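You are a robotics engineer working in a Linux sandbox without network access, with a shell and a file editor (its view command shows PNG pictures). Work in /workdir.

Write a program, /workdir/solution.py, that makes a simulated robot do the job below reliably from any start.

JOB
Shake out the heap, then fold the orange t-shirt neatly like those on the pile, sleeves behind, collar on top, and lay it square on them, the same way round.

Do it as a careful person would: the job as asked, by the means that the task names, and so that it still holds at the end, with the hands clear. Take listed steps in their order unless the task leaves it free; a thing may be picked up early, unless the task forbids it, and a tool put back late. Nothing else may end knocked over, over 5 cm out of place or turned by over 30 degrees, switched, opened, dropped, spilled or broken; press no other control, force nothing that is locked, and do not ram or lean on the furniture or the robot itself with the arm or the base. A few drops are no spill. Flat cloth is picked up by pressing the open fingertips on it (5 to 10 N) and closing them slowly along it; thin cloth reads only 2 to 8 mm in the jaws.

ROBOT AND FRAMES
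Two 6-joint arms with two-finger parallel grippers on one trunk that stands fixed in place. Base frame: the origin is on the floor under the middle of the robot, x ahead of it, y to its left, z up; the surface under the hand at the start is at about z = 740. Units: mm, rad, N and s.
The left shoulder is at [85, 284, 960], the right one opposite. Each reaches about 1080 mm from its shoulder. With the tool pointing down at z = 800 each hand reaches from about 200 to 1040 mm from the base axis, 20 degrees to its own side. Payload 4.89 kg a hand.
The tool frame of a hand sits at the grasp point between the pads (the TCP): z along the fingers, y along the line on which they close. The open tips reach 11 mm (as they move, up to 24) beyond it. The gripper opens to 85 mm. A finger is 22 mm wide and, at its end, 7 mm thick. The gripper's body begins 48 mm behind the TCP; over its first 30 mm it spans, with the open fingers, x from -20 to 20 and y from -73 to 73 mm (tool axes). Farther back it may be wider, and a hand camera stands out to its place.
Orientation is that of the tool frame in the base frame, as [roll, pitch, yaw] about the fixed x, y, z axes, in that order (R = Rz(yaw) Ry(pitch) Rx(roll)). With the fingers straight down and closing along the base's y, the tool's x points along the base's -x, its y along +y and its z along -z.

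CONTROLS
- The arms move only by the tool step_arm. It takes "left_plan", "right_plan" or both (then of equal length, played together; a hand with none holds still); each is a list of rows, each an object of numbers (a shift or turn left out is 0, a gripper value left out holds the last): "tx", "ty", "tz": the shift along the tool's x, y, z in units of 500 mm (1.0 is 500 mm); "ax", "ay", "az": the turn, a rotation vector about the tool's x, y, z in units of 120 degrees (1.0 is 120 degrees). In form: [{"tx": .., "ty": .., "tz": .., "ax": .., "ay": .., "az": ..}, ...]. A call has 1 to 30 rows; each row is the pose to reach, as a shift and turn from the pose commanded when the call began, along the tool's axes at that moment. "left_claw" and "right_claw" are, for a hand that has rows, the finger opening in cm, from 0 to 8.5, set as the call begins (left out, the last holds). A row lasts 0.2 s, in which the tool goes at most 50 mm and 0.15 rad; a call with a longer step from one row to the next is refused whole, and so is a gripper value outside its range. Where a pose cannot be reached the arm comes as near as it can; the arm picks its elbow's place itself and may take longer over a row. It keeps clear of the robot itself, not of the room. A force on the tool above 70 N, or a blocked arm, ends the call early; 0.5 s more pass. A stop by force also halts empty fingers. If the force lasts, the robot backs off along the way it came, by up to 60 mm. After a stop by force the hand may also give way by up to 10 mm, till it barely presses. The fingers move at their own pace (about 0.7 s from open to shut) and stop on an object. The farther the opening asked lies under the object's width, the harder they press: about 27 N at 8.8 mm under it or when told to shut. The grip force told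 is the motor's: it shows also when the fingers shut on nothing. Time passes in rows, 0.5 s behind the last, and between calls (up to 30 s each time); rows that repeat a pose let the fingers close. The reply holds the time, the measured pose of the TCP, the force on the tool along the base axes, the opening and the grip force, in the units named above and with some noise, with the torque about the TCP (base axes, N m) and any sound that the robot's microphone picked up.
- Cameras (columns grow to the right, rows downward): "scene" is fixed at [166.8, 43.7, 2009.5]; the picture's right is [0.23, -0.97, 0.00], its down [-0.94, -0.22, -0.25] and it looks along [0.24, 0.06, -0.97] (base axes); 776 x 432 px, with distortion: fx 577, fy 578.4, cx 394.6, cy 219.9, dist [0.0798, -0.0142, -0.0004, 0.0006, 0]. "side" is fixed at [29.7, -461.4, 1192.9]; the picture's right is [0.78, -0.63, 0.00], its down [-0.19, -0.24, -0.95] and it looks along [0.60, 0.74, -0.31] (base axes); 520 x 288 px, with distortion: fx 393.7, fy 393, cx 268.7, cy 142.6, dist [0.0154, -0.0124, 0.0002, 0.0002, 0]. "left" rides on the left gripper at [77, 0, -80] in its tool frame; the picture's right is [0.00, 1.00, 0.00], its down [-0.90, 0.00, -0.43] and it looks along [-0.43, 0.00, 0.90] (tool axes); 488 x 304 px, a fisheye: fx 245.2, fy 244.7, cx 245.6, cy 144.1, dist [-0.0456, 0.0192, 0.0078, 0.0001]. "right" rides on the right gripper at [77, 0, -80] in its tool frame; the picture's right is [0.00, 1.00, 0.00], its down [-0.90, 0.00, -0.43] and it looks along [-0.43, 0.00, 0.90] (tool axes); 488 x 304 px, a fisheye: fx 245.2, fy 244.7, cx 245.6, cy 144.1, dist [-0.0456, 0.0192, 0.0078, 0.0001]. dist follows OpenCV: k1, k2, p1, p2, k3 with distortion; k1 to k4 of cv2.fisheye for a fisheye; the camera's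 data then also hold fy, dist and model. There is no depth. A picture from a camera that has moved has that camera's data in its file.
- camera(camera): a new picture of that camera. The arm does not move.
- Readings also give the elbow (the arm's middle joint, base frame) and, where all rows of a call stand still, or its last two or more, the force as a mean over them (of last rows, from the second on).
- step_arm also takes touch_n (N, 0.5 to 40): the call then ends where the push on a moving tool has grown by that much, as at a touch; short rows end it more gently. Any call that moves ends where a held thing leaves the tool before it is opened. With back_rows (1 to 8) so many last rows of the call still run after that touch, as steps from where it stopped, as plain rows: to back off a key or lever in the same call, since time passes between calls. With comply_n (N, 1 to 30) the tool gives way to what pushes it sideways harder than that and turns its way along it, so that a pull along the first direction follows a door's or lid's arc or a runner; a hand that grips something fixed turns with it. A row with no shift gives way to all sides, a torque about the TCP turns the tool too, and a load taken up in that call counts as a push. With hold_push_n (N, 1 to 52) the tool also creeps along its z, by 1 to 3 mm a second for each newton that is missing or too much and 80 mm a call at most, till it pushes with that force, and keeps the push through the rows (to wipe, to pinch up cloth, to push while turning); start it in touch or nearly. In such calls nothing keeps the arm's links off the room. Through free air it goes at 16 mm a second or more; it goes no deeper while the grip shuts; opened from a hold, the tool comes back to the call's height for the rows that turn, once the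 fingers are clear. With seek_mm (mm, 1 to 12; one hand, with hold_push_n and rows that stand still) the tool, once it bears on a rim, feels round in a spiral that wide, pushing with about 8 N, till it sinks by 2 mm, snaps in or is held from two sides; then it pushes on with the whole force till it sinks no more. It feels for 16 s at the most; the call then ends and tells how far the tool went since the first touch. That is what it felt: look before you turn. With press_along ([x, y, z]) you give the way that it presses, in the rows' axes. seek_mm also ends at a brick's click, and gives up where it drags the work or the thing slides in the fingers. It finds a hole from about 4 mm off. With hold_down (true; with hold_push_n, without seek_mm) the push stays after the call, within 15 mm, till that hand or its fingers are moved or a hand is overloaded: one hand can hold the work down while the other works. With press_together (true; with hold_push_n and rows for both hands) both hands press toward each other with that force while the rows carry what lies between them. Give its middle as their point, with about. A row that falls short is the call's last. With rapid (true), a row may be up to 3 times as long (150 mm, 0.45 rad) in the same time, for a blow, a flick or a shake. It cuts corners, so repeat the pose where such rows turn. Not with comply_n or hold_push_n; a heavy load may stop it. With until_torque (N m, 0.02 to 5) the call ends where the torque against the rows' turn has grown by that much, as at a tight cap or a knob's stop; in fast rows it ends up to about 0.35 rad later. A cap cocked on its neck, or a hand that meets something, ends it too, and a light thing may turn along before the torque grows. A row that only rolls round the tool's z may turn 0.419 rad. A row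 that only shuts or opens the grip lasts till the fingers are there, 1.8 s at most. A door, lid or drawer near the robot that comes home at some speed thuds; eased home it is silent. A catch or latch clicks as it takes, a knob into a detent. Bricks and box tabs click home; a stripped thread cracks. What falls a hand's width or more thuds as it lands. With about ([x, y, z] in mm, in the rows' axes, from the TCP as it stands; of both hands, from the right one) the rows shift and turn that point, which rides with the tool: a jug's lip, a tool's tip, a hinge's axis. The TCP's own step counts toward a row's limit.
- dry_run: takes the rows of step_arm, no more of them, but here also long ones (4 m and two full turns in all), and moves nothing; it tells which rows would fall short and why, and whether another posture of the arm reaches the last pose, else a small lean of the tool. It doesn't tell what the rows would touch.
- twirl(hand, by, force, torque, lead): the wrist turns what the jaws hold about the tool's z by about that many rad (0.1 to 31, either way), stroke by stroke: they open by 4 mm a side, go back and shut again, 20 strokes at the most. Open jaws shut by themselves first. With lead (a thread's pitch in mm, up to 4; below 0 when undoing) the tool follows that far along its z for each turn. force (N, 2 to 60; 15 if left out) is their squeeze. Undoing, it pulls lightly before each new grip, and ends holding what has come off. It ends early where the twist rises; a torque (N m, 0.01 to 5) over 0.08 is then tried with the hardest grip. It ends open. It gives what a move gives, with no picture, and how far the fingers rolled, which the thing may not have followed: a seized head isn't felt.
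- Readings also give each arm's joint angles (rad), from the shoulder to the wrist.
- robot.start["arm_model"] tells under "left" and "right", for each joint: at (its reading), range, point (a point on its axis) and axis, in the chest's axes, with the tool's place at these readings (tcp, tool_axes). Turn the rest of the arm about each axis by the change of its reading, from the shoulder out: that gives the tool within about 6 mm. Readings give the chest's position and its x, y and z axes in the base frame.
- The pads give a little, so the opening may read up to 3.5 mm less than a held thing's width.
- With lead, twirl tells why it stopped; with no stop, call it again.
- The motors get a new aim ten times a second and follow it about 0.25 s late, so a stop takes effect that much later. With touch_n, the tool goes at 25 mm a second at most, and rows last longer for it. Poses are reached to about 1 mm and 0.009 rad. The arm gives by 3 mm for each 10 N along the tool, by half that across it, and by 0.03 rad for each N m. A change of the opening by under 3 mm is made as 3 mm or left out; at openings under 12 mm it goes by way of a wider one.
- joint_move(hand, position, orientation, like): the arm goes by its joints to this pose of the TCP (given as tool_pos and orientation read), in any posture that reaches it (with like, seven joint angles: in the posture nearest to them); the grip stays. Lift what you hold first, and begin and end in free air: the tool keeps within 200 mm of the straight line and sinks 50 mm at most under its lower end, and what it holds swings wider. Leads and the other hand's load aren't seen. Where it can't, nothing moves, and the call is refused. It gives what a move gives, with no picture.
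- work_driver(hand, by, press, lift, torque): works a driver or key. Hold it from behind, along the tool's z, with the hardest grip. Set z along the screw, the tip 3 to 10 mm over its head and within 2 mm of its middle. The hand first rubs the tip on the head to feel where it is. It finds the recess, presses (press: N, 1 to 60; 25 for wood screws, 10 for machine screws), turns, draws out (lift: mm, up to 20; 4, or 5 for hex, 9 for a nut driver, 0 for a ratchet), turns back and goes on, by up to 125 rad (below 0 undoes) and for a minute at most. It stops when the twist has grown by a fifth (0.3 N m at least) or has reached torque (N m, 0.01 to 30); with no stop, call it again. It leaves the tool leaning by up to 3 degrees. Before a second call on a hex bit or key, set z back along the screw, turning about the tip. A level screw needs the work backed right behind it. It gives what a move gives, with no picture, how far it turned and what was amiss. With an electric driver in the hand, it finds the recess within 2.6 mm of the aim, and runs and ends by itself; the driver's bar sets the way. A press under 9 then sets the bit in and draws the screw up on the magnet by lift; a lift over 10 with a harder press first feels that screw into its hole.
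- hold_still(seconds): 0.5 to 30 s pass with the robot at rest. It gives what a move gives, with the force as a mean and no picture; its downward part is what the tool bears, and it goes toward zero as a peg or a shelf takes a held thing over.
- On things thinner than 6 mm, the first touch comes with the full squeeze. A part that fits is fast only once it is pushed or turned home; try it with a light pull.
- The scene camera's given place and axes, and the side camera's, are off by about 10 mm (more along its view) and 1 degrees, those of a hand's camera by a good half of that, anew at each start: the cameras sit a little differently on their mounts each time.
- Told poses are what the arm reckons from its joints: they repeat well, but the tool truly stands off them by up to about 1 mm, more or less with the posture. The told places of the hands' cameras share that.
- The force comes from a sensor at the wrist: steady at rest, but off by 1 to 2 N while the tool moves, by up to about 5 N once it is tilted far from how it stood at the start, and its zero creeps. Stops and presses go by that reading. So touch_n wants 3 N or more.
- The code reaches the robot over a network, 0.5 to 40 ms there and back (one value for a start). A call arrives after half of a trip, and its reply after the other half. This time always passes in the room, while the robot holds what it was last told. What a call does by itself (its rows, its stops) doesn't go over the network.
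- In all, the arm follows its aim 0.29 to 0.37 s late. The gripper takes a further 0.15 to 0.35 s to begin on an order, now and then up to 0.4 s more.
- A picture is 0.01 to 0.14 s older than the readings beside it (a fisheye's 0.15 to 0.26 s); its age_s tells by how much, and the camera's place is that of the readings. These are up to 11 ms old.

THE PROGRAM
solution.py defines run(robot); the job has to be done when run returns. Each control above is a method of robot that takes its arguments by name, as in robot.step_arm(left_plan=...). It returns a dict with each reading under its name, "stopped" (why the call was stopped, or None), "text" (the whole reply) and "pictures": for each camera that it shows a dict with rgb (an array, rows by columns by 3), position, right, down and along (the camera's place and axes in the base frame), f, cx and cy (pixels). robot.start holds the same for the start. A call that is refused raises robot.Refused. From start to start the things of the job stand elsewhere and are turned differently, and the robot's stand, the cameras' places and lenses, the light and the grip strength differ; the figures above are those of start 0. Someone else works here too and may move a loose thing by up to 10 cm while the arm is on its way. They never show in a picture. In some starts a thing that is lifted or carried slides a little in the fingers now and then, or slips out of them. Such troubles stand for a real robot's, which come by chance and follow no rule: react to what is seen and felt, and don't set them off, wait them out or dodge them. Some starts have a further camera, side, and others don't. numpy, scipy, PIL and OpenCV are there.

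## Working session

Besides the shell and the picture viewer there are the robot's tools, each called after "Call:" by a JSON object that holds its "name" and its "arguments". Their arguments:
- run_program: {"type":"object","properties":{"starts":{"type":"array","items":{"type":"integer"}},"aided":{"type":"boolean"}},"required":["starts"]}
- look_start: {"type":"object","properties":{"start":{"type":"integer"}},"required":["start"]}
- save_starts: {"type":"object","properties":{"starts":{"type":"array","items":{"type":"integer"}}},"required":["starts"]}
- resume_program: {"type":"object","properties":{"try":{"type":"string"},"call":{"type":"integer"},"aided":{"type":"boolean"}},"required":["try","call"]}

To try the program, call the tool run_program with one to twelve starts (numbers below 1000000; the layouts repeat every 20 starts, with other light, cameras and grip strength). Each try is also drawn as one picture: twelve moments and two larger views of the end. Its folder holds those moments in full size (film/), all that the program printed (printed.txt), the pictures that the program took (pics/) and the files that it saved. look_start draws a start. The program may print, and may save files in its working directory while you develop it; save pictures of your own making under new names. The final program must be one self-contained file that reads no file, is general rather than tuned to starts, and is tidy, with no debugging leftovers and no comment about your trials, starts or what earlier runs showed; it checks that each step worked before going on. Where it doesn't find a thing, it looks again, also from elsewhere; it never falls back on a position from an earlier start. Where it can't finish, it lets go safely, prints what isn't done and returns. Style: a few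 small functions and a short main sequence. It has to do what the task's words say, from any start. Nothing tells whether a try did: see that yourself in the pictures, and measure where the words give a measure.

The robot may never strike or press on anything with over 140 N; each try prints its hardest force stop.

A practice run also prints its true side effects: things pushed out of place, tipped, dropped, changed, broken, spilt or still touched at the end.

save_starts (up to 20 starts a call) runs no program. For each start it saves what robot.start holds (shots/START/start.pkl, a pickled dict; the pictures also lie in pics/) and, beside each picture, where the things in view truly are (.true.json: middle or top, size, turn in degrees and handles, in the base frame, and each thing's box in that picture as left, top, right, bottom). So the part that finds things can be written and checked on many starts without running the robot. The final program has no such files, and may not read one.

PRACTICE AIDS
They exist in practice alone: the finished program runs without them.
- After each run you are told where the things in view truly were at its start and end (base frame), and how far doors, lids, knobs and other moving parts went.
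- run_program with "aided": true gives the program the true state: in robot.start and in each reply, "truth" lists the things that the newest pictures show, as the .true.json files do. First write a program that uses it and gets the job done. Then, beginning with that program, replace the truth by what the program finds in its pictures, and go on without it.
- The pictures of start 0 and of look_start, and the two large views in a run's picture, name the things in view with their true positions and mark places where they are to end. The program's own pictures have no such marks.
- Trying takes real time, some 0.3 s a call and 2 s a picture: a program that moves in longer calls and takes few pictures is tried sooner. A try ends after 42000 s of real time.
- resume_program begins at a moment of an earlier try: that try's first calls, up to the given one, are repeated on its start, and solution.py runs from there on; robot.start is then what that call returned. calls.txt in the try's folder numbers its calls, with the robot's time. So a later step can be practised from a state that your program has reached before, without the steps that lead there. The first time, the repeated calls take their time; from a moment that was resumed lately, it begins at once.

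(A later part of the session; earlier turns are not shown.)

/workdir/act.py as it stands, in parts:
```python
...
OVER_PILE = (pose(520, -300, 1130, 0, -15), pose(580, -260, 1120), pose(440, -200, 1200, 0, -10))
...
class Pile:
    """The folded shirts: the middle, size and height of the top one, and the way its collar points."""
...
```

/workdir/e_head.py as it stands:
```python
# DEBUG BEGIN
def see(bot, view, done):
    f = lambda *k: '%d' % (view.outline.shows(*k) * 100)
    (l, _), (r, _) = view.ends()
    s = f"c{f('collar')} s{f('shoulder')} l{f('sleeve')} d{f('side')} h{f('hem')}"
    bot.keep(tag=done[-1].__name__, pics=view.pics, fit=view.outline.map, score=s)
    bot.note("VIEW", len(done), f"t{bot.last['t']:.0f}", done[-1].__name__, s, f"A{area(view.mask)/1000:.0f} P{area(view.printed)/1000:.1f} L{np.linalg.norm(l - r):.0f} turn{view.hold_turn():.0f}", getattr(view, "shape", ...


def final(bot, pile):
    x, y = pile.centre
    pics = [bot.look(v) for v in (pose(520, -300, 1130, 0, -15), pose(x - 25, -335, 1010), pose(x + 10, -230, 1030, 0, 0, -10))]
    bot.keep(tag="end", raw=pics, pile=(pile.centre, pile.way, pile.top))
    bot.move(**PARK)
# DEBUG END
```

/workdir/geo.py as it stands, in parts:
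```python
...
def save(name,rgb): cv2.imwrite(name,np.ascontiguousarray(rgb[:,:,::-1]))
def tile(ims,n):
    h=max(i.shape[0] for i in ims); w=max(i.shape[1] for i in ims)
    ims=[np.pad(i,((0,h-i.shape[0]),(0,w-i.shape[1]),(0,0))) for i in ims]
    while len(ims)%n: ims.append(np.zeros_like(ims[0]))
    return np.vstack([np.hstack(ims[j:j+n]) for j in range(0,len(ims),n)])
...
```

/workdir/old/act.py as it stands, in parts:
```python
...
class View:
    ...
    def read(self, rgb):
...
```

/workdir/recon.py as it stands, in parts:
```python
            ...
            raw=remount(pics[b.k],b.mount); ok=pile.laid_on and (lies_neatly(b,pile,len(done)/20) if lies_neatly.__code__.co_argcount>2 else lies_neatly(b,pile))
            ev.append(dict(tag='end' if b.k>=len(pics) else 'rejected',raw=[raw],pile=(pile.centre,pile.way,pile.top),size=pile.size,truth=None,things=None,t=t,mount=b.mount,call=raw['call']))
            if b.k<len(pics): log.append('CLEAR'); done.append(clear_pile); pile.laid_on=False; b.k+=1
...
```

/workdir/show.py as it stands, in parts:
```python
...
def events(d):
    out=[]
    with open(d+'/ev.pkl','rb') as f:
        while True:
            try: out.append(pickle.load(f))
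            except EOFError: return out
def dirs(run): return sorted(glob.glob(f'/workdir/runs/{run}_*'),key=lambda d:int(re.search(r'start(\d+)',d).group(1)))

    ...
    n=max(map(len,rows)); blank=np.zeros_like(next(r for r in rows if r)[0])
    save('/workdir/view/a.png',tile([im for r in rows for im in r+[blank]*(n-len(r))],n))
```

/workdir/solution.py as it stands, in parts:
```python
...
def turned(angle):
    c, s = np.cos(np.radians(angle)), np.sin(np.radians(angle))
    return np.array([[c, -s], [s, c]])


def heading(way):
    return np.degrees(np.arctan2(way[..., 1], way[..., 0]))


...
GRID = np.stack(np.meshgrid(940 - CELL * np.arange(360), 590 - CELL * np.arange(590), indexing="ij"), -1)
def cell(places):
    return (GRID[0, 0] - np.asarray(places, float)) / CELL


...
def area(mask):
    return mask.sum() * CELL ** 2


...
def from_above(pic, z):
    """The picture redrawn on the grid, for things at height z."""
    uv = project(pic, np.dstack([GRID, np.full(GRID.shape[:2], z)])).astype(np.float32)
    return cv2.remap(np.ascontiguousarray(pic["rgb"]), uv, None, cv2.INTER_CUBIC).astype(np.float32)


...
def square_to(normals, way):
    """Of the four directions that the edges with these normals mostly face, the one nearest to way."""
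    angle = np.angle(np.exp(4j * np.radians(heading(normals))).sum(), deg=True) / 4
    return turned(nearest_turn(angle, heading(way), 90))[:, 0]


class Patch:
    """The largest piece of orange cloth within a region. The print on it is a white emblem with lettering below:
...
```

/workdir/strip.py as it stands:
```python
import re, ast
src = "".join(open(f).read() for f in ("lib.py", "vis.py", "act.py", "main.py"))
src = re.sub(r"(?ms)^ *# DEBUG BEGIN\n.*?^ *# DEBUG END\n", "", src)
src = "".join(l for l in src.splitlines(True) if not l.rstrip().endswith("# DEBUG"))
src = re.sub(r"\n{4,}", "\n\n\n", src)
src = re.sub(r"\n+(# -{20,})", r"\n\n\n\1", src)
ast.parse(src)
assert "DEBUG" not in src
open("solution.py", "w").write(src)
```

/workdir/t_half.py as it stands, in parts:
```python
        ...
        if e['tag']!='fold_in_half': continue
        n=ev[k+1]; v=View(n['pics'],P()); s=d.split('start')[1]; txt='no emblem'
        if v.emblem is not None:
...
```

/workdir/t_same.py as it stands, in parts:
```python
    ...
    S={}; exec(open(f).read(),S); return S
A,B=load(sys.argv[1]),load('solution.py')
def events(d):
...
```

```bash
cd /workdir; cat > t_col.py <<'EOF'
from show import *
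S={}; exec(open('solution.py').read(),S); globals().update({k:v for k,v in S.items() if not k.startswith('__')})
ims=[]
for run in sys.argv[1:]:
  for d in dirs(run):
    s=d.split('start')[1]
    for e in [e for e in events(d) if e['tag'] in('end','rejected')]:
        c,w,top_=e['pile']; A=turned(heading(w)); rgb=from_above(e['raw'][0],top_+20); p=Patch(rgb)
        if p.emblem is None: print(s,e['tag'],'no emblem'); continue
        em=(p.emblem-c)@A
        up=p.up@A if p.up is not None else np.array([np.nan]*2)
        own=(p.edge-c)@A
        red=cv2.GaussianBlur(rgb[...,0],(0,0),.7)
        plain=(p.depth>6)&~ndimage.binary_dilation(p.printed,iterations=4)&(((GRID-p.emblem)@w)<35)
        shade=1-red/np.maximum(ndimage.median_filter(red,11),1)
        print(f"{s} {e['tag'][:3]} emblem {em[0]:4.0f} {em[1]:4.0f} up {heading(up):5.1f} collar {np.round(em+100*up)} dark>.1 {area(plain&(shade>.1)):4.0f} >.15 {area(plain&(shade>.15)):4.0f} >.2 {area(plain&(shade>.2)):4.0f} size",np.round(e.get('size',np.zeros(2))))
        i,j=np.round(cell(c)).astype(int); im=rgb.copy(); im[plain&(shade>.12)]=(0,0,255)
        im=cv2.resize(np.clip(im[i-75:i+75,j-70:j+70],0,255).astype(np.uint8),None,fx=1.4,fy=1.4); cv2.putText(im,s+' '+e['tag'][:3],(4,14),0,.5,(255,0,255),1); ims.append(im)
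save('view/a.png',tile(ims,9))
EOF
python t_col.py 031 032 033
```

```text
100 end emblem  -12   -4 up  -6.6 collar [ 87. -16.] dark>.1    0 >.15    0 >.2    0 size [229. 205.]
101 end emblem  -29  -10 up   nan collar [nan nan] dark>.1    0 >.15    0 >.2    0 size [229. 203.]
102 end emblem  -24   -3 up -23.5 collar [ 67. -43.] dark>.1    0 >.15    0 >.2    0 size [228. 204.]
103 rej emblem   -9    5 up  -1.8 collar [91.  2.] dark>.1    0 >.15    0 >.2    0 size [230. 205.]
103 end emblem  -14    4 up  -8.3 collar [ 85. -11.] dark>.1    0 >.15    0 >.2    0 size [230. 205.]
104 end emblem   -7    2 up  -7.2 collar [ 92. -11.] dark>.1   72 >.15    0 >.2    0 size [231. 207.]
105 end emblem  -23   -6 up   nan collar [nan nan] dark>.1    8 >.15    0 >.2    0 size [229. 206.]
106 end emblem  -17    0 up  -1.4 collar [83. -2.] dark>.1    0 >.15    0 >.2    0 size [227. 203.]
107 end emblem  -12   -3 up  -5.3 collar [ 88. -12.] dark>.1    0 >.15    0 >.2    0 size [229. 205.]
108 end emblem  -19  -10 up  -5.1 collar [ 81. -19.] dark>.1    0 >.15    0 >.2    0 size [227. 202.]
109 rej emblem   -2    6 up   0.5 collar [98.  6.] dark>.1    4 >.15    0 >.2    0 size [228. 204.]
109 rej emblem   -1    1 up  -0.2 collar [99.  1.] dark>.1    0 >.15    0 >.2    0 size [228. 204.]
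109 rej emblem   -7    5 up  -1.2 collar [93.  3.] dark>.1    0 >.15    0 >.2    0 size [227. 205.]
109 rej emblem   -8   -7 up -11.3 collar [ 90. -27.] dark>.1  204 >.15  148 >.2  120 size [229. 204.]
109 end emblem  -11    1 up  -6.3 collar [ 89. -10.] dark>.1    0 >.15    0 >.2    0 size [228. 205.]
110 end emblem  -19    4 up  -0.8 collar [81.  3.] dark>.1    0 >.15    0 >.2    0 size [230. 205.]
111 end emblem  -15    7 up  -2.5 collar [85.  3.] dark>.1    0 >.15    0 >.2    0 size [229. 204.]
112 rej emblem   -6    2 up  -1.8 collar [93. -2.] dark>.1    0 >.15    0 >.2    0 size [231. 206.]
112 end emblem   -6    3 up  -4.0 collar [93. -4.] dark>.1    0 >.15    0 >.2    0 size [231. 206.]
113 end emblem  -20   -5 up  -5.1 collar [ 80. -14.] dark>.1   96 >.15   36 >.2   16 size [229. 204.]
114 end emblem  -18   -4 up -18.6 collar [ 77. -36.] dark>.1   32 >.15   12 >.2    0 size [231. 207.]
115 end emblem  -13    1 up  -3.2 collar [86. -4.] dark>.1    0 >.15    0 >.2    0 size [230. 206.]
116 end emblem  -12    7 up  -7.4 collar [88. -6.] dark>.1    0 >.15    0 >.2    0 size [230. 206.]
117 end emblem  -11    9 up  -5.0 collar [88.  1.] dark>.1    0 >.15    0 >.2    0 size [229. 205.]
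118 end emblem  -13    8 up  -4.2 collar [87.  1.] dark>.1    0 >.15    0 >.2    0 size [229. 206.]
119 end emblem   -5    6 up  -3.1 collar [95.  1.] dark>.1    4 >.15    0 >.2    0 size [232. 208.]
120 end emblem  -14    7 up  -5.5 collar [86. -3.] dark>.1    0 >.15    0 >.2    0 size [230. 207.]
121 end emblem   -6   10 up  -4.0 collar [94.  3.] dark>.1   96 >.15   60 >.2   24 size [227. 202.]
122 end emblem  -12    4 up  -0.4 collar [88.  3.] dark>.1    0 >.15    0 >.2    0 size [218. 201.]
123 end emblem   -8    2 up  -0.8 collar [92.  0.] dark>.1    0 >.15    0 >.2    0 size [228. 203.]
124 end emblem   -8    6 up  -2.7 collar [92.  1.] dark>.1    0 >.15    0 >.2    0 size [229. 205.]
125 end emblem  -25   -7 up   nan collar [nan nan] dark>.1  436 >.15  232 >.2  116 size [231. 205.]
126 end emblem  -15    3 up  -7.5 collar [ 84. -10.] dark>.1    0 >.15    0 >.2    0 size [228. 204.]
127 end emblem   -1    5 up  -1.6 collar [99.  2.] dark>.1    0 >.15    0 >.2    0 size [229. 204.]
128 end emblem  -14    3 up  -5.9 collar [86. -8.] dark>.1    0 >.15    0 >.2    0 size [230. 204.]
129 rej emblem   -7    7 up   0.4 collar [93.  8.] dark>.1    0 >.15    0 >.2    0 size [228. 205.]
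129 rej emblem  -11   -1 up  -1.8 collar [89. -4.] dark>.1    0 >.15    0 >.2    0 size [228. 205.]
129 end emblem  -10    8 up  -2.9 collar [90.  3.] dark>.1    0 >.15    0 >.2    0 size [229. 204.]
130 end emblem  -13   10 up  -5.1 collar [86.  1.] dark>.1    0 >.15    0 >.2    0 size [228. 204.]
131 end emblem  -16    5 up -14.4 collar [ 81. -20.] dark>.1    0 >.15    0 >.2    0 size [229. 205.]
132 end emblem  -16    6 up -20.3 collar [ 78. -29.] dark>.1    0 >.15    0 >.2    0 size [229. 204.]
133 rej emblem   -6    3 up  -8.3 collar [ 93. -12.] dark>.1    0 >.15    0 >.2    0 size [230. 205.]
133 rej emblem   -4    4 up  -8.1 collar [ 95. -10.] dark>.1    0 >.15    0 >.2    0 size [229. 206.]
133 rej emblem   -3   -3 up  -3.8 collar [ 97. -10.] dark>.1    0 >.15    0 >.2    0 size [229. 206.]
133 rej emblem    1   -1 up  -7.9 collar [100. -15.] dark>.1    0 >.15    0 >.2    0 size [231. 206.]
133 end emblem  -13   15 up  -8.4 collar [86.  0.] dark>.1    0 >.15    0 >.2    0 size [229. 206.]
134 rej emblem   -5   10 up  -3.9 collar [94.  3.] dark>.1   16 >.15    0 >.2    0 size [229. 204.]
134 end emblem  -17    9 up  -5.1 collar [82. -0.] dark>.1    0 >.15    0 >.2    0 size [230. 205.]
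135 rej emblem   -9    7 up  -0.6 collar [91.  6.] dark>.1    4 >.15    0 >.2    0 size [229. 204.]
135 end emblem   -6    4 up   1.3 collar [94.  6.] dark>.1    0 >.15    0 >.2    0 size [229. 204.]
```

```bash
cd /workdir; python t_lim.py 032 033
```

```text
112 rej jut  14   7   3   3 | own  23   5  11  16 | true  15  -1   3  13 | top 805
112 end jut   4   3   1   7 | own  11   3   8  10 | true   3  -5   3   7 | top 805
113 end jut   2   5   5   5 | own  11   7  11   8 | true   3  -1   3   5 | top 803
114 end jut   4   1   4  13 | own  14   5  15  19 | true   8  -1  10  14 | top 807
115 end jut   2   4   2   3 | own  10   5   5   9 | true   0   0  -4   9 | top 804
116 end jut   8   3   3   8 | own  14   4  10  10 | true   1   3   5   5 | top 802
117 end jut  11   2   3   1 | own  14   5  12  12 | true   2   1   2  12 | top 806
118 end jut   7   5   1   3 | own  10   9   7   3 | true  -1   7   0   2 | top 806
119 end jut  11   6   4   3 | own  20   7   9   8 | true   9   4   0   9 | top 798
120 end jut   9   3   2   7 | own  15   6   6  12 | true   5   3  -2  12 | top 802
121 end jut  10   2   2   3 | own  18   5  10   5 | true   8  -2   1   2 | top 806
122 end jut   9   4   5   2 | own  19  13  15  11 | true  11  -4   5   7 | top 807
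123 end jut   3   8   3   9 | own   9   8   8  20 | true   0   2  -3  17 | top 804
124 end jut  12   6   1   2 | own  20   8   9   6 | true   9   4   1   4 | top 802
125 end jut   4   5   1   9 | own  10   7  13  14 | true   4  -1   8   8 | top 808
126 end jut   6   5   3   3 | own  13   6  10   7 | true   3  -3   2   4 | top 803
127 end jut   9   6   2   4 | own  16   5  10   9 | true   4   1   4   5 | top 801
128 end jut   6   3   3   3 | own  10   8  11   3 | true   2   2   4  -1 | top 805
129 rej jut   8   5   8  11 | own  13   4  26  21 | true   0  -2  17  17 | top 805
129 rej jut  10   3   2   4 | own  10   5  17  10 | true  -2   1  10   7 | top 805
129 end jut   9   6   4   2 | own  14   8  13   0 | true   1   3   3  -2 | top 805
130 end jut   3   2   4   3 | own  10   1  13   4 | true  -1  -4   4   1 | top 804
131 end jut   2   4   4   5 | own  17   5   8   5 | true   5   1  -6   8 | top 794
132 end jut   5   4   3   8 | own  16   3  16  11 | true   7  -5   9   9 | top 806
133 rej jut  13   7   2   4 | own  21   6  12   6 | true  11   1   1   6 | top 803
133 rej jut  10   8   3   9 | own  21   3  12   9 | true  11  -3   3   7 | top 803
133 rej jut  11   4   3   4 | own  25   1  16   5 | true  14  -5   5   5 | top 803
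133 rej jut  10   5   1   3 | own  25   8  12   5 | true  15   3   1   5 | top 803
133 end jut   9   3   1   5 | own  12   4  16   4 | true   2   0   9   2 | top 803
134 rej jut  10   4   5   4 | own  18   1  19  14 | true  10  -7  11  12 | top 808
134 end jut   5   2   3   2 | own  12   7  12  14 | true   7   1   2  13 | top 808
135 rej jut   5   3   7   5 | own  20   2  19  18 | true  12  -5   9  16 | top 807
135 end jut  10   8   2   3 | own  18   5   7  12 | true   9  -2  -3  11 | top 807
own-true [9.8 5.9 8.3 2. ] [2.  2.8 2.1 2. ]
14.5 22 accept 0.88 worst true overhang [13. 14. 16. 17.]
12.5 20 accept 0.70 worst true overhang [12. 12. 13. 16.]
12 19 accept 0.64 worst true overhang [11. 12. 12. 13.]
11.5 18 accept 0.58 worst true overhang [11. 12. 12. 13.]
12 17 accept 0.55 worst true overhang [10. 12. 12. 13.]
```

View /workdir/view/a.png

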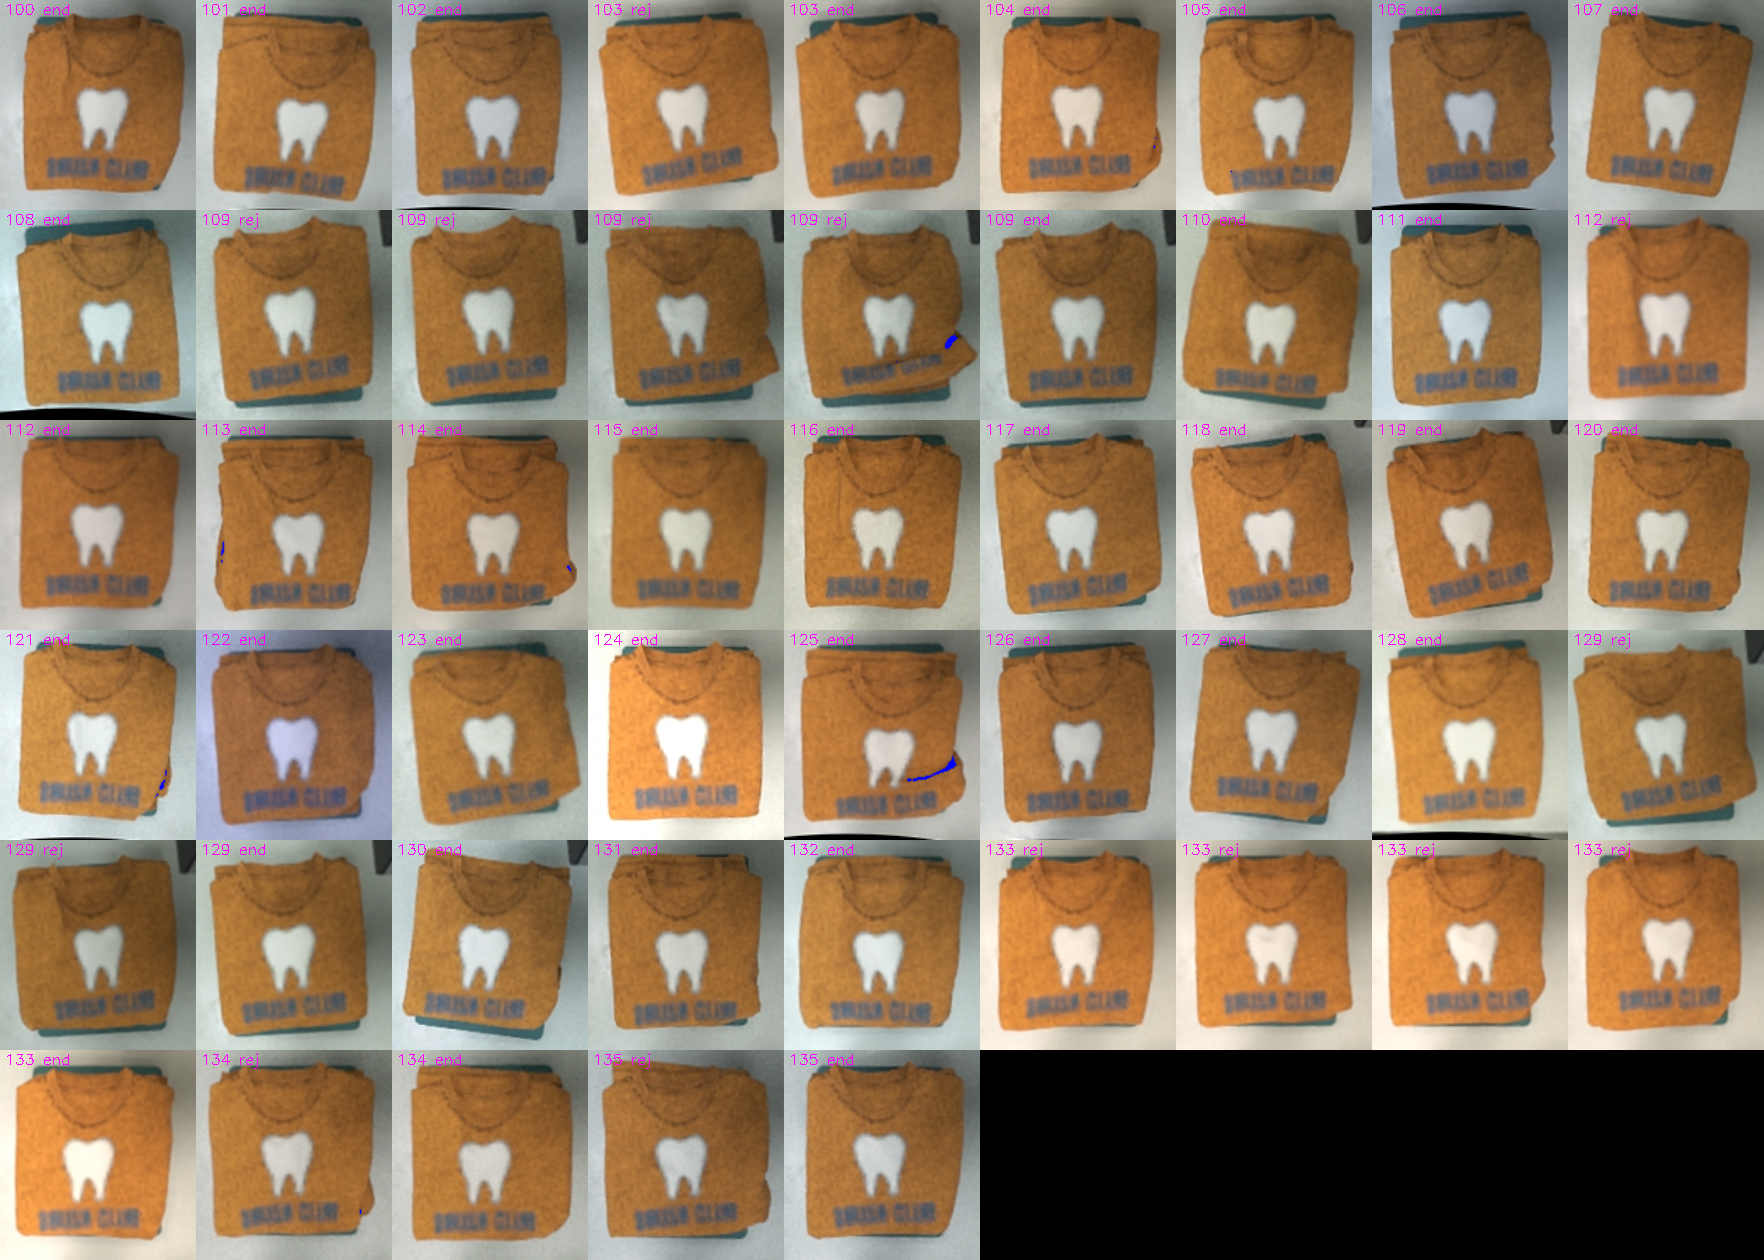

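```bash
cd /workdir; grep -n "def lies_neatly" -A22 vis.py; cat main.py | sed -n 25,68p; ls old/v033
```

```text
    hangs = len(list(takewhile(lambda step: step in (hang_by_left_end, hang_by_far_corner), reversed(done))))
    if length < 280 and lift_heap not in done[-2:]:
        return lift_heap
    if hangs and length > 480 - 25 * hangs:
        return spread_by_ends
    return hang_by_left_end if hangs or done[-1:] == [lift_heap] else hang_by_far_corner


def work(bot):
    """Looks, takes one step and looks again. Gives what is left undone, if anything."""
    pile, done = None, []
    for count in range(MOST_STEPS):
        try:
            bot.pile = pile = pile or survey(bot)  # DEBUG
            pile = pile or survey(bot)
            view = view_bench(bot, pile)
            if view:
                done.append(next_step(view, done))
                see(bot, view, done)  # DEBUG
                done[-1](bot, view)
            elif pile.laid_on and lies_neatly(bot, pile, slack=count / 20):
                return None
            elif pile.laid_on and count > MOST_STEPS - 25:
                return "the shirt is folded and on the pile, but does not lie neatly"
            elif done[-3:] == [clear_pile] * 3:
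                return "the shirt cannot be found"
            else:
                done.append(clear_pile)
                bot.note("CLEAR")  # DEBUG
                clear_pile(bot, pile)
        except Setback as setback:
            bot.note("SETBACK", setback)  # DEBUG
            print(f"Setback: {setback}.")
            put_down(bot)
    return "the shirt does not lie folded on the pile"


def run(robot):
    bot = Bot(robot)
    undone = work(bot)
    final(bot, bot.pile)  # DEBUG
    with suppress(Setback):
        bot.move(**PARK)
    print(f"Not done: {undone}." if undone else "Done: the shirt lies folded on the pile.")
act.py
e_head.py
lib.py
main.py
solution.py
vis.py
```

```bash
cd /workdir; grep -n "def lies_neatly" -A18 act.py
```

```text
143:def lies_neatly(bot, pile, slack):
144-    """Whether the shirt lies square with its print in the middle, and nothing juts out of it or over the pile.
145-    slack (mm) widens the limits on jutting, for when few steps are left to fold it again."""
146-    patch = Patch(from_above(bot.look(OVER_PILE[0]), pile.top + 20))
147-    if patch.emblem is None:
148-        return False
149-    along, across = pile.own(patch.emblem)
150-    askew = heading(square_to(patch.outward, pile.way) @ pile.axes)
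151-    bot.note("NEAT", np.round([pile.beyond(patch.edge).max(), along, across, askew, *patch.areas]).tolist(), np.round([pile.own(patch.edge).max(0) - pile.size / 2, -pile.own(patch.edge).min(0) - pile.size / 2]).tolist())  # DEBUG
152-    sides = [patch.edge[patch.outward @ way > 0.7] @ way for way in (*pile.axes.T, *-pile.axes.T)]
153-    jut = max(side.max() - np.median(side) for side in sides)
154-    overhang = abs(pile.own(patch.edge)).max(0) - pile.size / 2
155-    compact = jut - slack < 12 and np.all(overhang - slack < (20, 15.5))
156-    return compact and abs(along + 16) < 20 and abs(across) < 18 and abs(askew) < 6
157-
158-
159-# ---------------------------------------------------------------- handling cloth
160-
161-def shifted(p, z=0.0, back=0.0):
```

```bash
cd /workdir; cat > t_cor.py <<'EOF'
from show import *
S={}; exec(open('solution.py').read(),S); globals().update({k:v for k,v in S.items() if not k.startswith('__')})
for run in sys.argv[1:]:
  for d in dirs(run):
    s=d.split('start')[1]
    for e in [e for e in events(d) if e['tag'] in('end','rejected')]:
        c,w,top_=e['pile']; A=turned(heading(w)); p=Patch(from_above(e['raw'][0],top_+20)); W=np.array([(1,0),(-1,0),(0,1),(0,-1)])
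        own=(p.edge-c)@A; n=p.outward@A
        m=[np.median((own@q)[n@q>.7]) for q in W]
        gaps=[(m[a]+m[b]-(own@(W[a]+W[b])).max())/2**.5 for a,b in ((0,2),(0,3),(1,2),(1,3))]
        (_,_),(a,b),_=cv2.minAreaRect(own.astype(np.float32))
        print(s,e['tag'][:3],'gap FL FR NL NR',np.round(gaps).astype(int),'fill %.3f'%(area(p.mask)/a/b),'rect %.0f %.0f'%(max(a,b),min(a,b)))
EOF
python t_cor.py 031 032 033
```

```text
100 end gap FL FR NL NR [17 14  6 28] fill 0.912 rect 252 228
101 end gap FL FR NL NR [ 5 14  6  8] fill 0.873 rect 255 227
102 end gap FL FR NL NR [ 6  6  6 17] fill 0.892 rect 253 213
103 rej gap FL FR NL NR [ 8 15  4 13] fill 0.940 rect 242 239
103 end gap FL FR NL NR [17 14  7 22] fill 0.901 rect 251 233
104 end gap FL FR NL NR [13  9  4 26] fill 0.904 rect 251 232
105 end gap FL FR NL NR [12 12  7 20] fill 0.876 rect 250 223
106 end gap FL FR NL NR [11 15  4 26] fill 0.927 rect 246 228
107 end gap FL FR NL NR [ 6  6  8 14] fill 0.913 rect 247 216
108 end gap FL FR NL NR [16 13  6  4] fill 0.935 rect 245 220
109 rej gap FL FR NL NR [14  8  7 17] fill 0.910 rect 251 223
109 rej gap FL FR NL NR [12  8  3 12] fill 0.903 rect 253 220
109 rej gap FL FR NL NR [ 5 24  7 13] fill 0.903 rect 247 233
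109 rej gap FL FR NL NR [15 18  8 18] fill 0.865 rect 241 237
109 end gap FL FR NL NR [ 9 12  9 15] fill 0.898 rect 248 228
110 end gap FL FR NL NR [14 23  6 16] fill 0.917 rect 244 241
111 end gap FL FR NL NR [14 10  8 18] fill 0.917 rect 253 214
112 rej gap FL FR NL NR [17 14  5 11] fill 0.907 rect 255 233
112 end gap FL FR NL NR [10 13  3 23] fill 0.930 rect 242 226
113 end gap FL FR NL NR [ 8  6  7 23] fill 0.916 rect 250 219
114 end gap FL FR NL NR [ 8 15 11 19] fill 0.885 rect 251 240
115 end gap FL FR NL NR [ 9 16  5 15] fill 0.945 rect 244 220
116 end gap FL FR NL NR [12 12  6 15] fill 0.905 rect 248 225
117 end gap FL FR NL NR [ 9 13  9 22] fill 0.917 rect 247 229
118 end gap FL FR NL NR [ 4 16  9 11] fill 0.928 rect 248 215
119 end gap FL FR NL NR [14 15  7 25] fill 0.918 rect 253 222
120 end gap FL FR NL NR [ 8 12  9 19] fill 0.926 rect 248 223
121 end gap FL FR NL NR [10 16  8 25] fill 0.913 rect 249 218
122 end gap FL FR NL NR [10 22  6 25] fill 0.916 rect 242 227
123 end gap FL FR NL NR [10 21  6 20] fill 0.908 rect 243 228
124 end gap FL FR NL NR [15 12  3  9] fill 0.916 rect 252 225
125 end gap FL FR NL NR [ 6  7  4 17] fill 0.887 rect 247 231
126 end gap FL FR NL NR [10  6  5 17] fill 0.927 rect 239 224
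127 end gap FL FR NL NR [12 10  5 25] fill 0.909 rect 245 226
128 end gap FL FR NL NR [ 7 10  7 16] fill 0.925 rect 248 218
129 rej gap FL FR NL NR [10 13 16 15] fill 0.922 rect 242 240
129 rej gap FL FR NL NR [10  5 11 17] fill 0.917 rect 243 232
129 end gap FL FR NL NR [ 6 13  7 12] fill 0.936 rect 245 215
130 end gap FL FR NL NR [ 3  6  4 18] fill 0.949 rect 239 219
131 end gap FL FR NL NR [12 16  7 15] fill 0.909 rect 250 218
132 end gap FL FR NL NR [18 13  6 17] fill 0.882 rect 246 232
133 rej gap FL FR NL NR [20 10  2 14] fill 0.898 rect 256 223
133 rej gap FL FR NL NR [13 13  4 12] fill 0.927 rect 247 222
133 rej gap FL FR NL NR [11  9  6 23] fill 0.923 rect 251 224
133 rej gap FL FR NL NR [23 13  7 29] fill 0.907 rect 260 223
133 end gap FL FR NL NR [16  9  8 15] fill 0.917 rect 245 225
134 rej gap FL FR NL NR [16 12  4 22] fill 0.903 rect 246 238
134 end gap FL FR NL NR [ 6 20  4 23] fill 0.932 rect 250 230
135 rej gap FL FR NL NR [ 4 23  7 20] fill 0.918 rect 252 236
135 end gap FL FR NL NR [12  9  2 19] fill 0.908 rect 249 224
```

```bash
cd /workdir; python - <<'EOF'
s=open('act.py').read()
a=s.index('def lies_neatly'); b=s.index('# ---------------------------------------------------------------- handling cloth')
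new='''def pleated(rgb, patch, up):
    """Whether a pleat casts its thin shadow on the plain cloth below the neckline."""
    red = cv2.GaussianBlur(rgb[..., 0], (0, 0), 0.7)
    plain = (patch.depth > 6) & ~ndimage.binary_dilation(patch.printed, iterations=4)
    shadow = red < 0.88 * ndimage.median_filter(red, 11)
    return area(plain & shadow & ((GRID - patch.emblem) @ up < 35)) > 110


def lies_neatly(bot, pile, slack):
    """Whether the shirt lies smooth and square, with its print in the middle, its corners full and nothing jutting.
    slack (mm) widens the limits on its outline, for when few steps are left to fold it again."""
    rgb = from_above(bot.look(OVER_PILE[0]), pile.top + 20)
    patch = Patch(rgb)
    if patch.emblem is None or pleated(rgb, patch, pile.way):
        return False
    centred = np.all(abs(pile.own(patch.emblem) - (-14, 4)) < (18, 13))
    askew = heading(square_to(patch.outward, pile.way) @ pile.axes)
    past_sides = np.array([patch.edge @ way - np.median(patch.edge[patch.outward @ way > 0.7] @ way)
                           for way in (*pile.axes.T, *-pile.axes.T)])
    corner_gaps = -(past_sides + np.roll(past_sides, 1, axis=0)).max(1) / np.sqrt(2)
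    overhang = abs(pile.own(patch.edge)).max(0) - pile.size / 2
    excess = max(past_sides.max() - 12, corner_gaps.max() - 23.5, *(overhang - (22, 15.5)))
    return centred and abs(askew) < 6 and excess < slack


'''
open('act.py','w').write(s[:a]+new+s[b:])
EOF
python strip.py; awk 'length>120' solution.py; diff old/v033/solution.py solution.py
cat > t_acc.py <<'EOF'
from show import *
import time
S={}; exec(open('solution.py').read(),S); globals().update({k:v for k,v in S.items() if not k.startswith('__')})
n=k=0
for run in sys.argv[1:]:
  for d in dirs(run):
    s=d.split('start')[1]
    for e in [e for e in events(d) if e['tag'] in('end','rejected')]:
        c,w,top_=e['pile']; P=Pile(top_); P.centre,P.way,P.axes,P.size=c,w,turned(heading(w)),e['size']
        class B:
            def look(self,p): return e['raw'][0]
        t=time.time(); r=[int(lies_neatly(B(),P,q)) for q in (.5,1.5,2.5)]; n+=1; k+=np.array(r)
        print(s,e['tag'][:3],r,end=' | ')
print('\n',n,k,(time.time()-t)/3)
EOF
python t_acc.py 031 032 033
```

```text
434a435,442
> def pleated(rgb, patch, up):
>     """Whether a pleat casts its thin shadow on the plain cloth below the neckline."""
>     red = cv2.GaussianBlur(rgb[..., 0], (0, 0), 0.7)
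>     plain = (patch.depth > 6) & ~ndimage.binary_dilation(patch.printed, iterations=4)
>     shadow = red < 0.88 * ndimage.median_filter(red, 11)
>     return area(plain & shadow & ((GRID - patch.emblem) @ up < 35)) > 110
> 
> 
436,439c444,448
<     """Whether the shirt lies square with its print in the middle, and nothing juts out of it or over the pile.
<     slack (mm) widens the limits on jutting, for when few steps are left to fold it again."""
<     patch = Patch(from_above(bot.look(OVER_PILE[0]), pile.top + 20))
<     if patch.emblem is None:
---
>     """Whether the shirt lies smooth and square, with its print in the middle, its corners full and nothing jutting.
>     slack (mm) widens the limits on its outline, for when few steps are left to fold it again."""
>     rgb = from_above(bot.look(OVER_PILE[0]), pile.top + 20)
>     patch = Patch(rgb)
>     if patch.emblem is None or pleated(rgb, patch, pile.way):
441c450
<     along, across = pile.own(patch.emblem)
---
>     centred = np.all(abs(pile.own(patch.emblem) - (-14, 4)) < (18, 13))
443,444c452,454
<     sides = [patch.edge[patch.outward @ way > 0.7] @ way for way in (*pile.axes.T, *-pile.axes.T)]
<     jut = max(side.max() - np.median(side) for side in sides)
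---
>     past_sides = np.array([patch.edge @ way - np.median(patch.edge[patch.outward @ way > 0.7] @ way)
>                            for way in (*pile.axes.T, *-pile.axes.T)])
>     corner_gaps = -(past_sides + np.roll(past_sides, 1, axis=0)).max(1) / np.sqrt(2)
446,447c456,457
<     compact = jut - slack < 12 and np.all(overhang - slack < (20, 15.5))
<     return compact and abs(along + 16) < 20 and abs(across) < 18 and abs(askew) < 6
---
>     excess = max(past_sides.max() - 12, corner_gaps.max() - 23.5, *(overhang - (22, 15.5)))
>     return centred and abs(askew) < 6 and excess < slack
100 end [0, 0, 0] | 101 end [0, 0, 0] | 102 end [1, 1, 1] | 103 rej [0, 0, 0] | 103 end [1, 1, 1] | 104 end [0, 0, 0] | 105 end [1, 1, 1] | 106 end [0, 0, 1] | 107 end [1, 1, 1] | 108 end [0, 0, 0] | 109 rej [0, 0, 0] | 109 rej [0, 0, 0] | 109 rej [0, 0, 0] | 109 rej [0, 0, 0] | 109 end [1, 1, 1] | 110 end [0, 0, 0] | 111 end [1, 1, 1] | 112 rej [0, 0, 1] | 112 end [1, 1, 1] | 113 end [1, 1, 1] | 114 end [0, 0, 0] | 115 end [1, 1, 1] | 116 end [1, 1, 1] | 117 end [1, 1, 1] | 118 end [1, 1, 1] | 119 end [0, 1, 1] | 120 end [1, 1, 1] | 121 end [0, 1, 1] | 122 end [0, 0, 1] | 123 end [0, 0, 0] | 124 end [1, 1, 1] | 125 end [0, 0, 0] | 126 end [1, 1, 1] | 127 end [0, 0, 1] | 128 end [1, 1, 1] | 129 rej [0, 0, 0] | 129 rej [0, 1, 1] | 129 end [1, 1, 1] | 130 end [1, 1, 1] | 131 end [1, 1, 1] | 132 end [0, 1, 1] | 133 rej [0, 1, 1] | 133 rej [1, 1, 1] | 133 rej [0, 0, 0] | 133 rej [0, 0, 0] | 133 end [0, 1, 1] | 134 rej [0, 0, 0] | 134 end [1, 1, 1] | 135 rej [0, 0, 0] | 135 end [1, 1, 1] | 
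 50 [22 28 32] 0.3501904805501302
```

```bash
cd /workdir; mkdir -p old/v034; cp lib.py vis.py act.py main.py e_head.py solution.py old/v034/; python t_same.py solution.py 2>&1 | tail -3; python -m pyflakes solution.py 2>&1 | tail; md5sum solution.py
```

```text
unused {'_', 'run'}
unused attrs set()
bot.* {'look', 'mount', 'holds', 'hold', 'move', 'play', 'at'}
python3.13: No module named pyflakes
c9fc5a2799d3fb2f949d7f1b0f9e207d  solution.py
```

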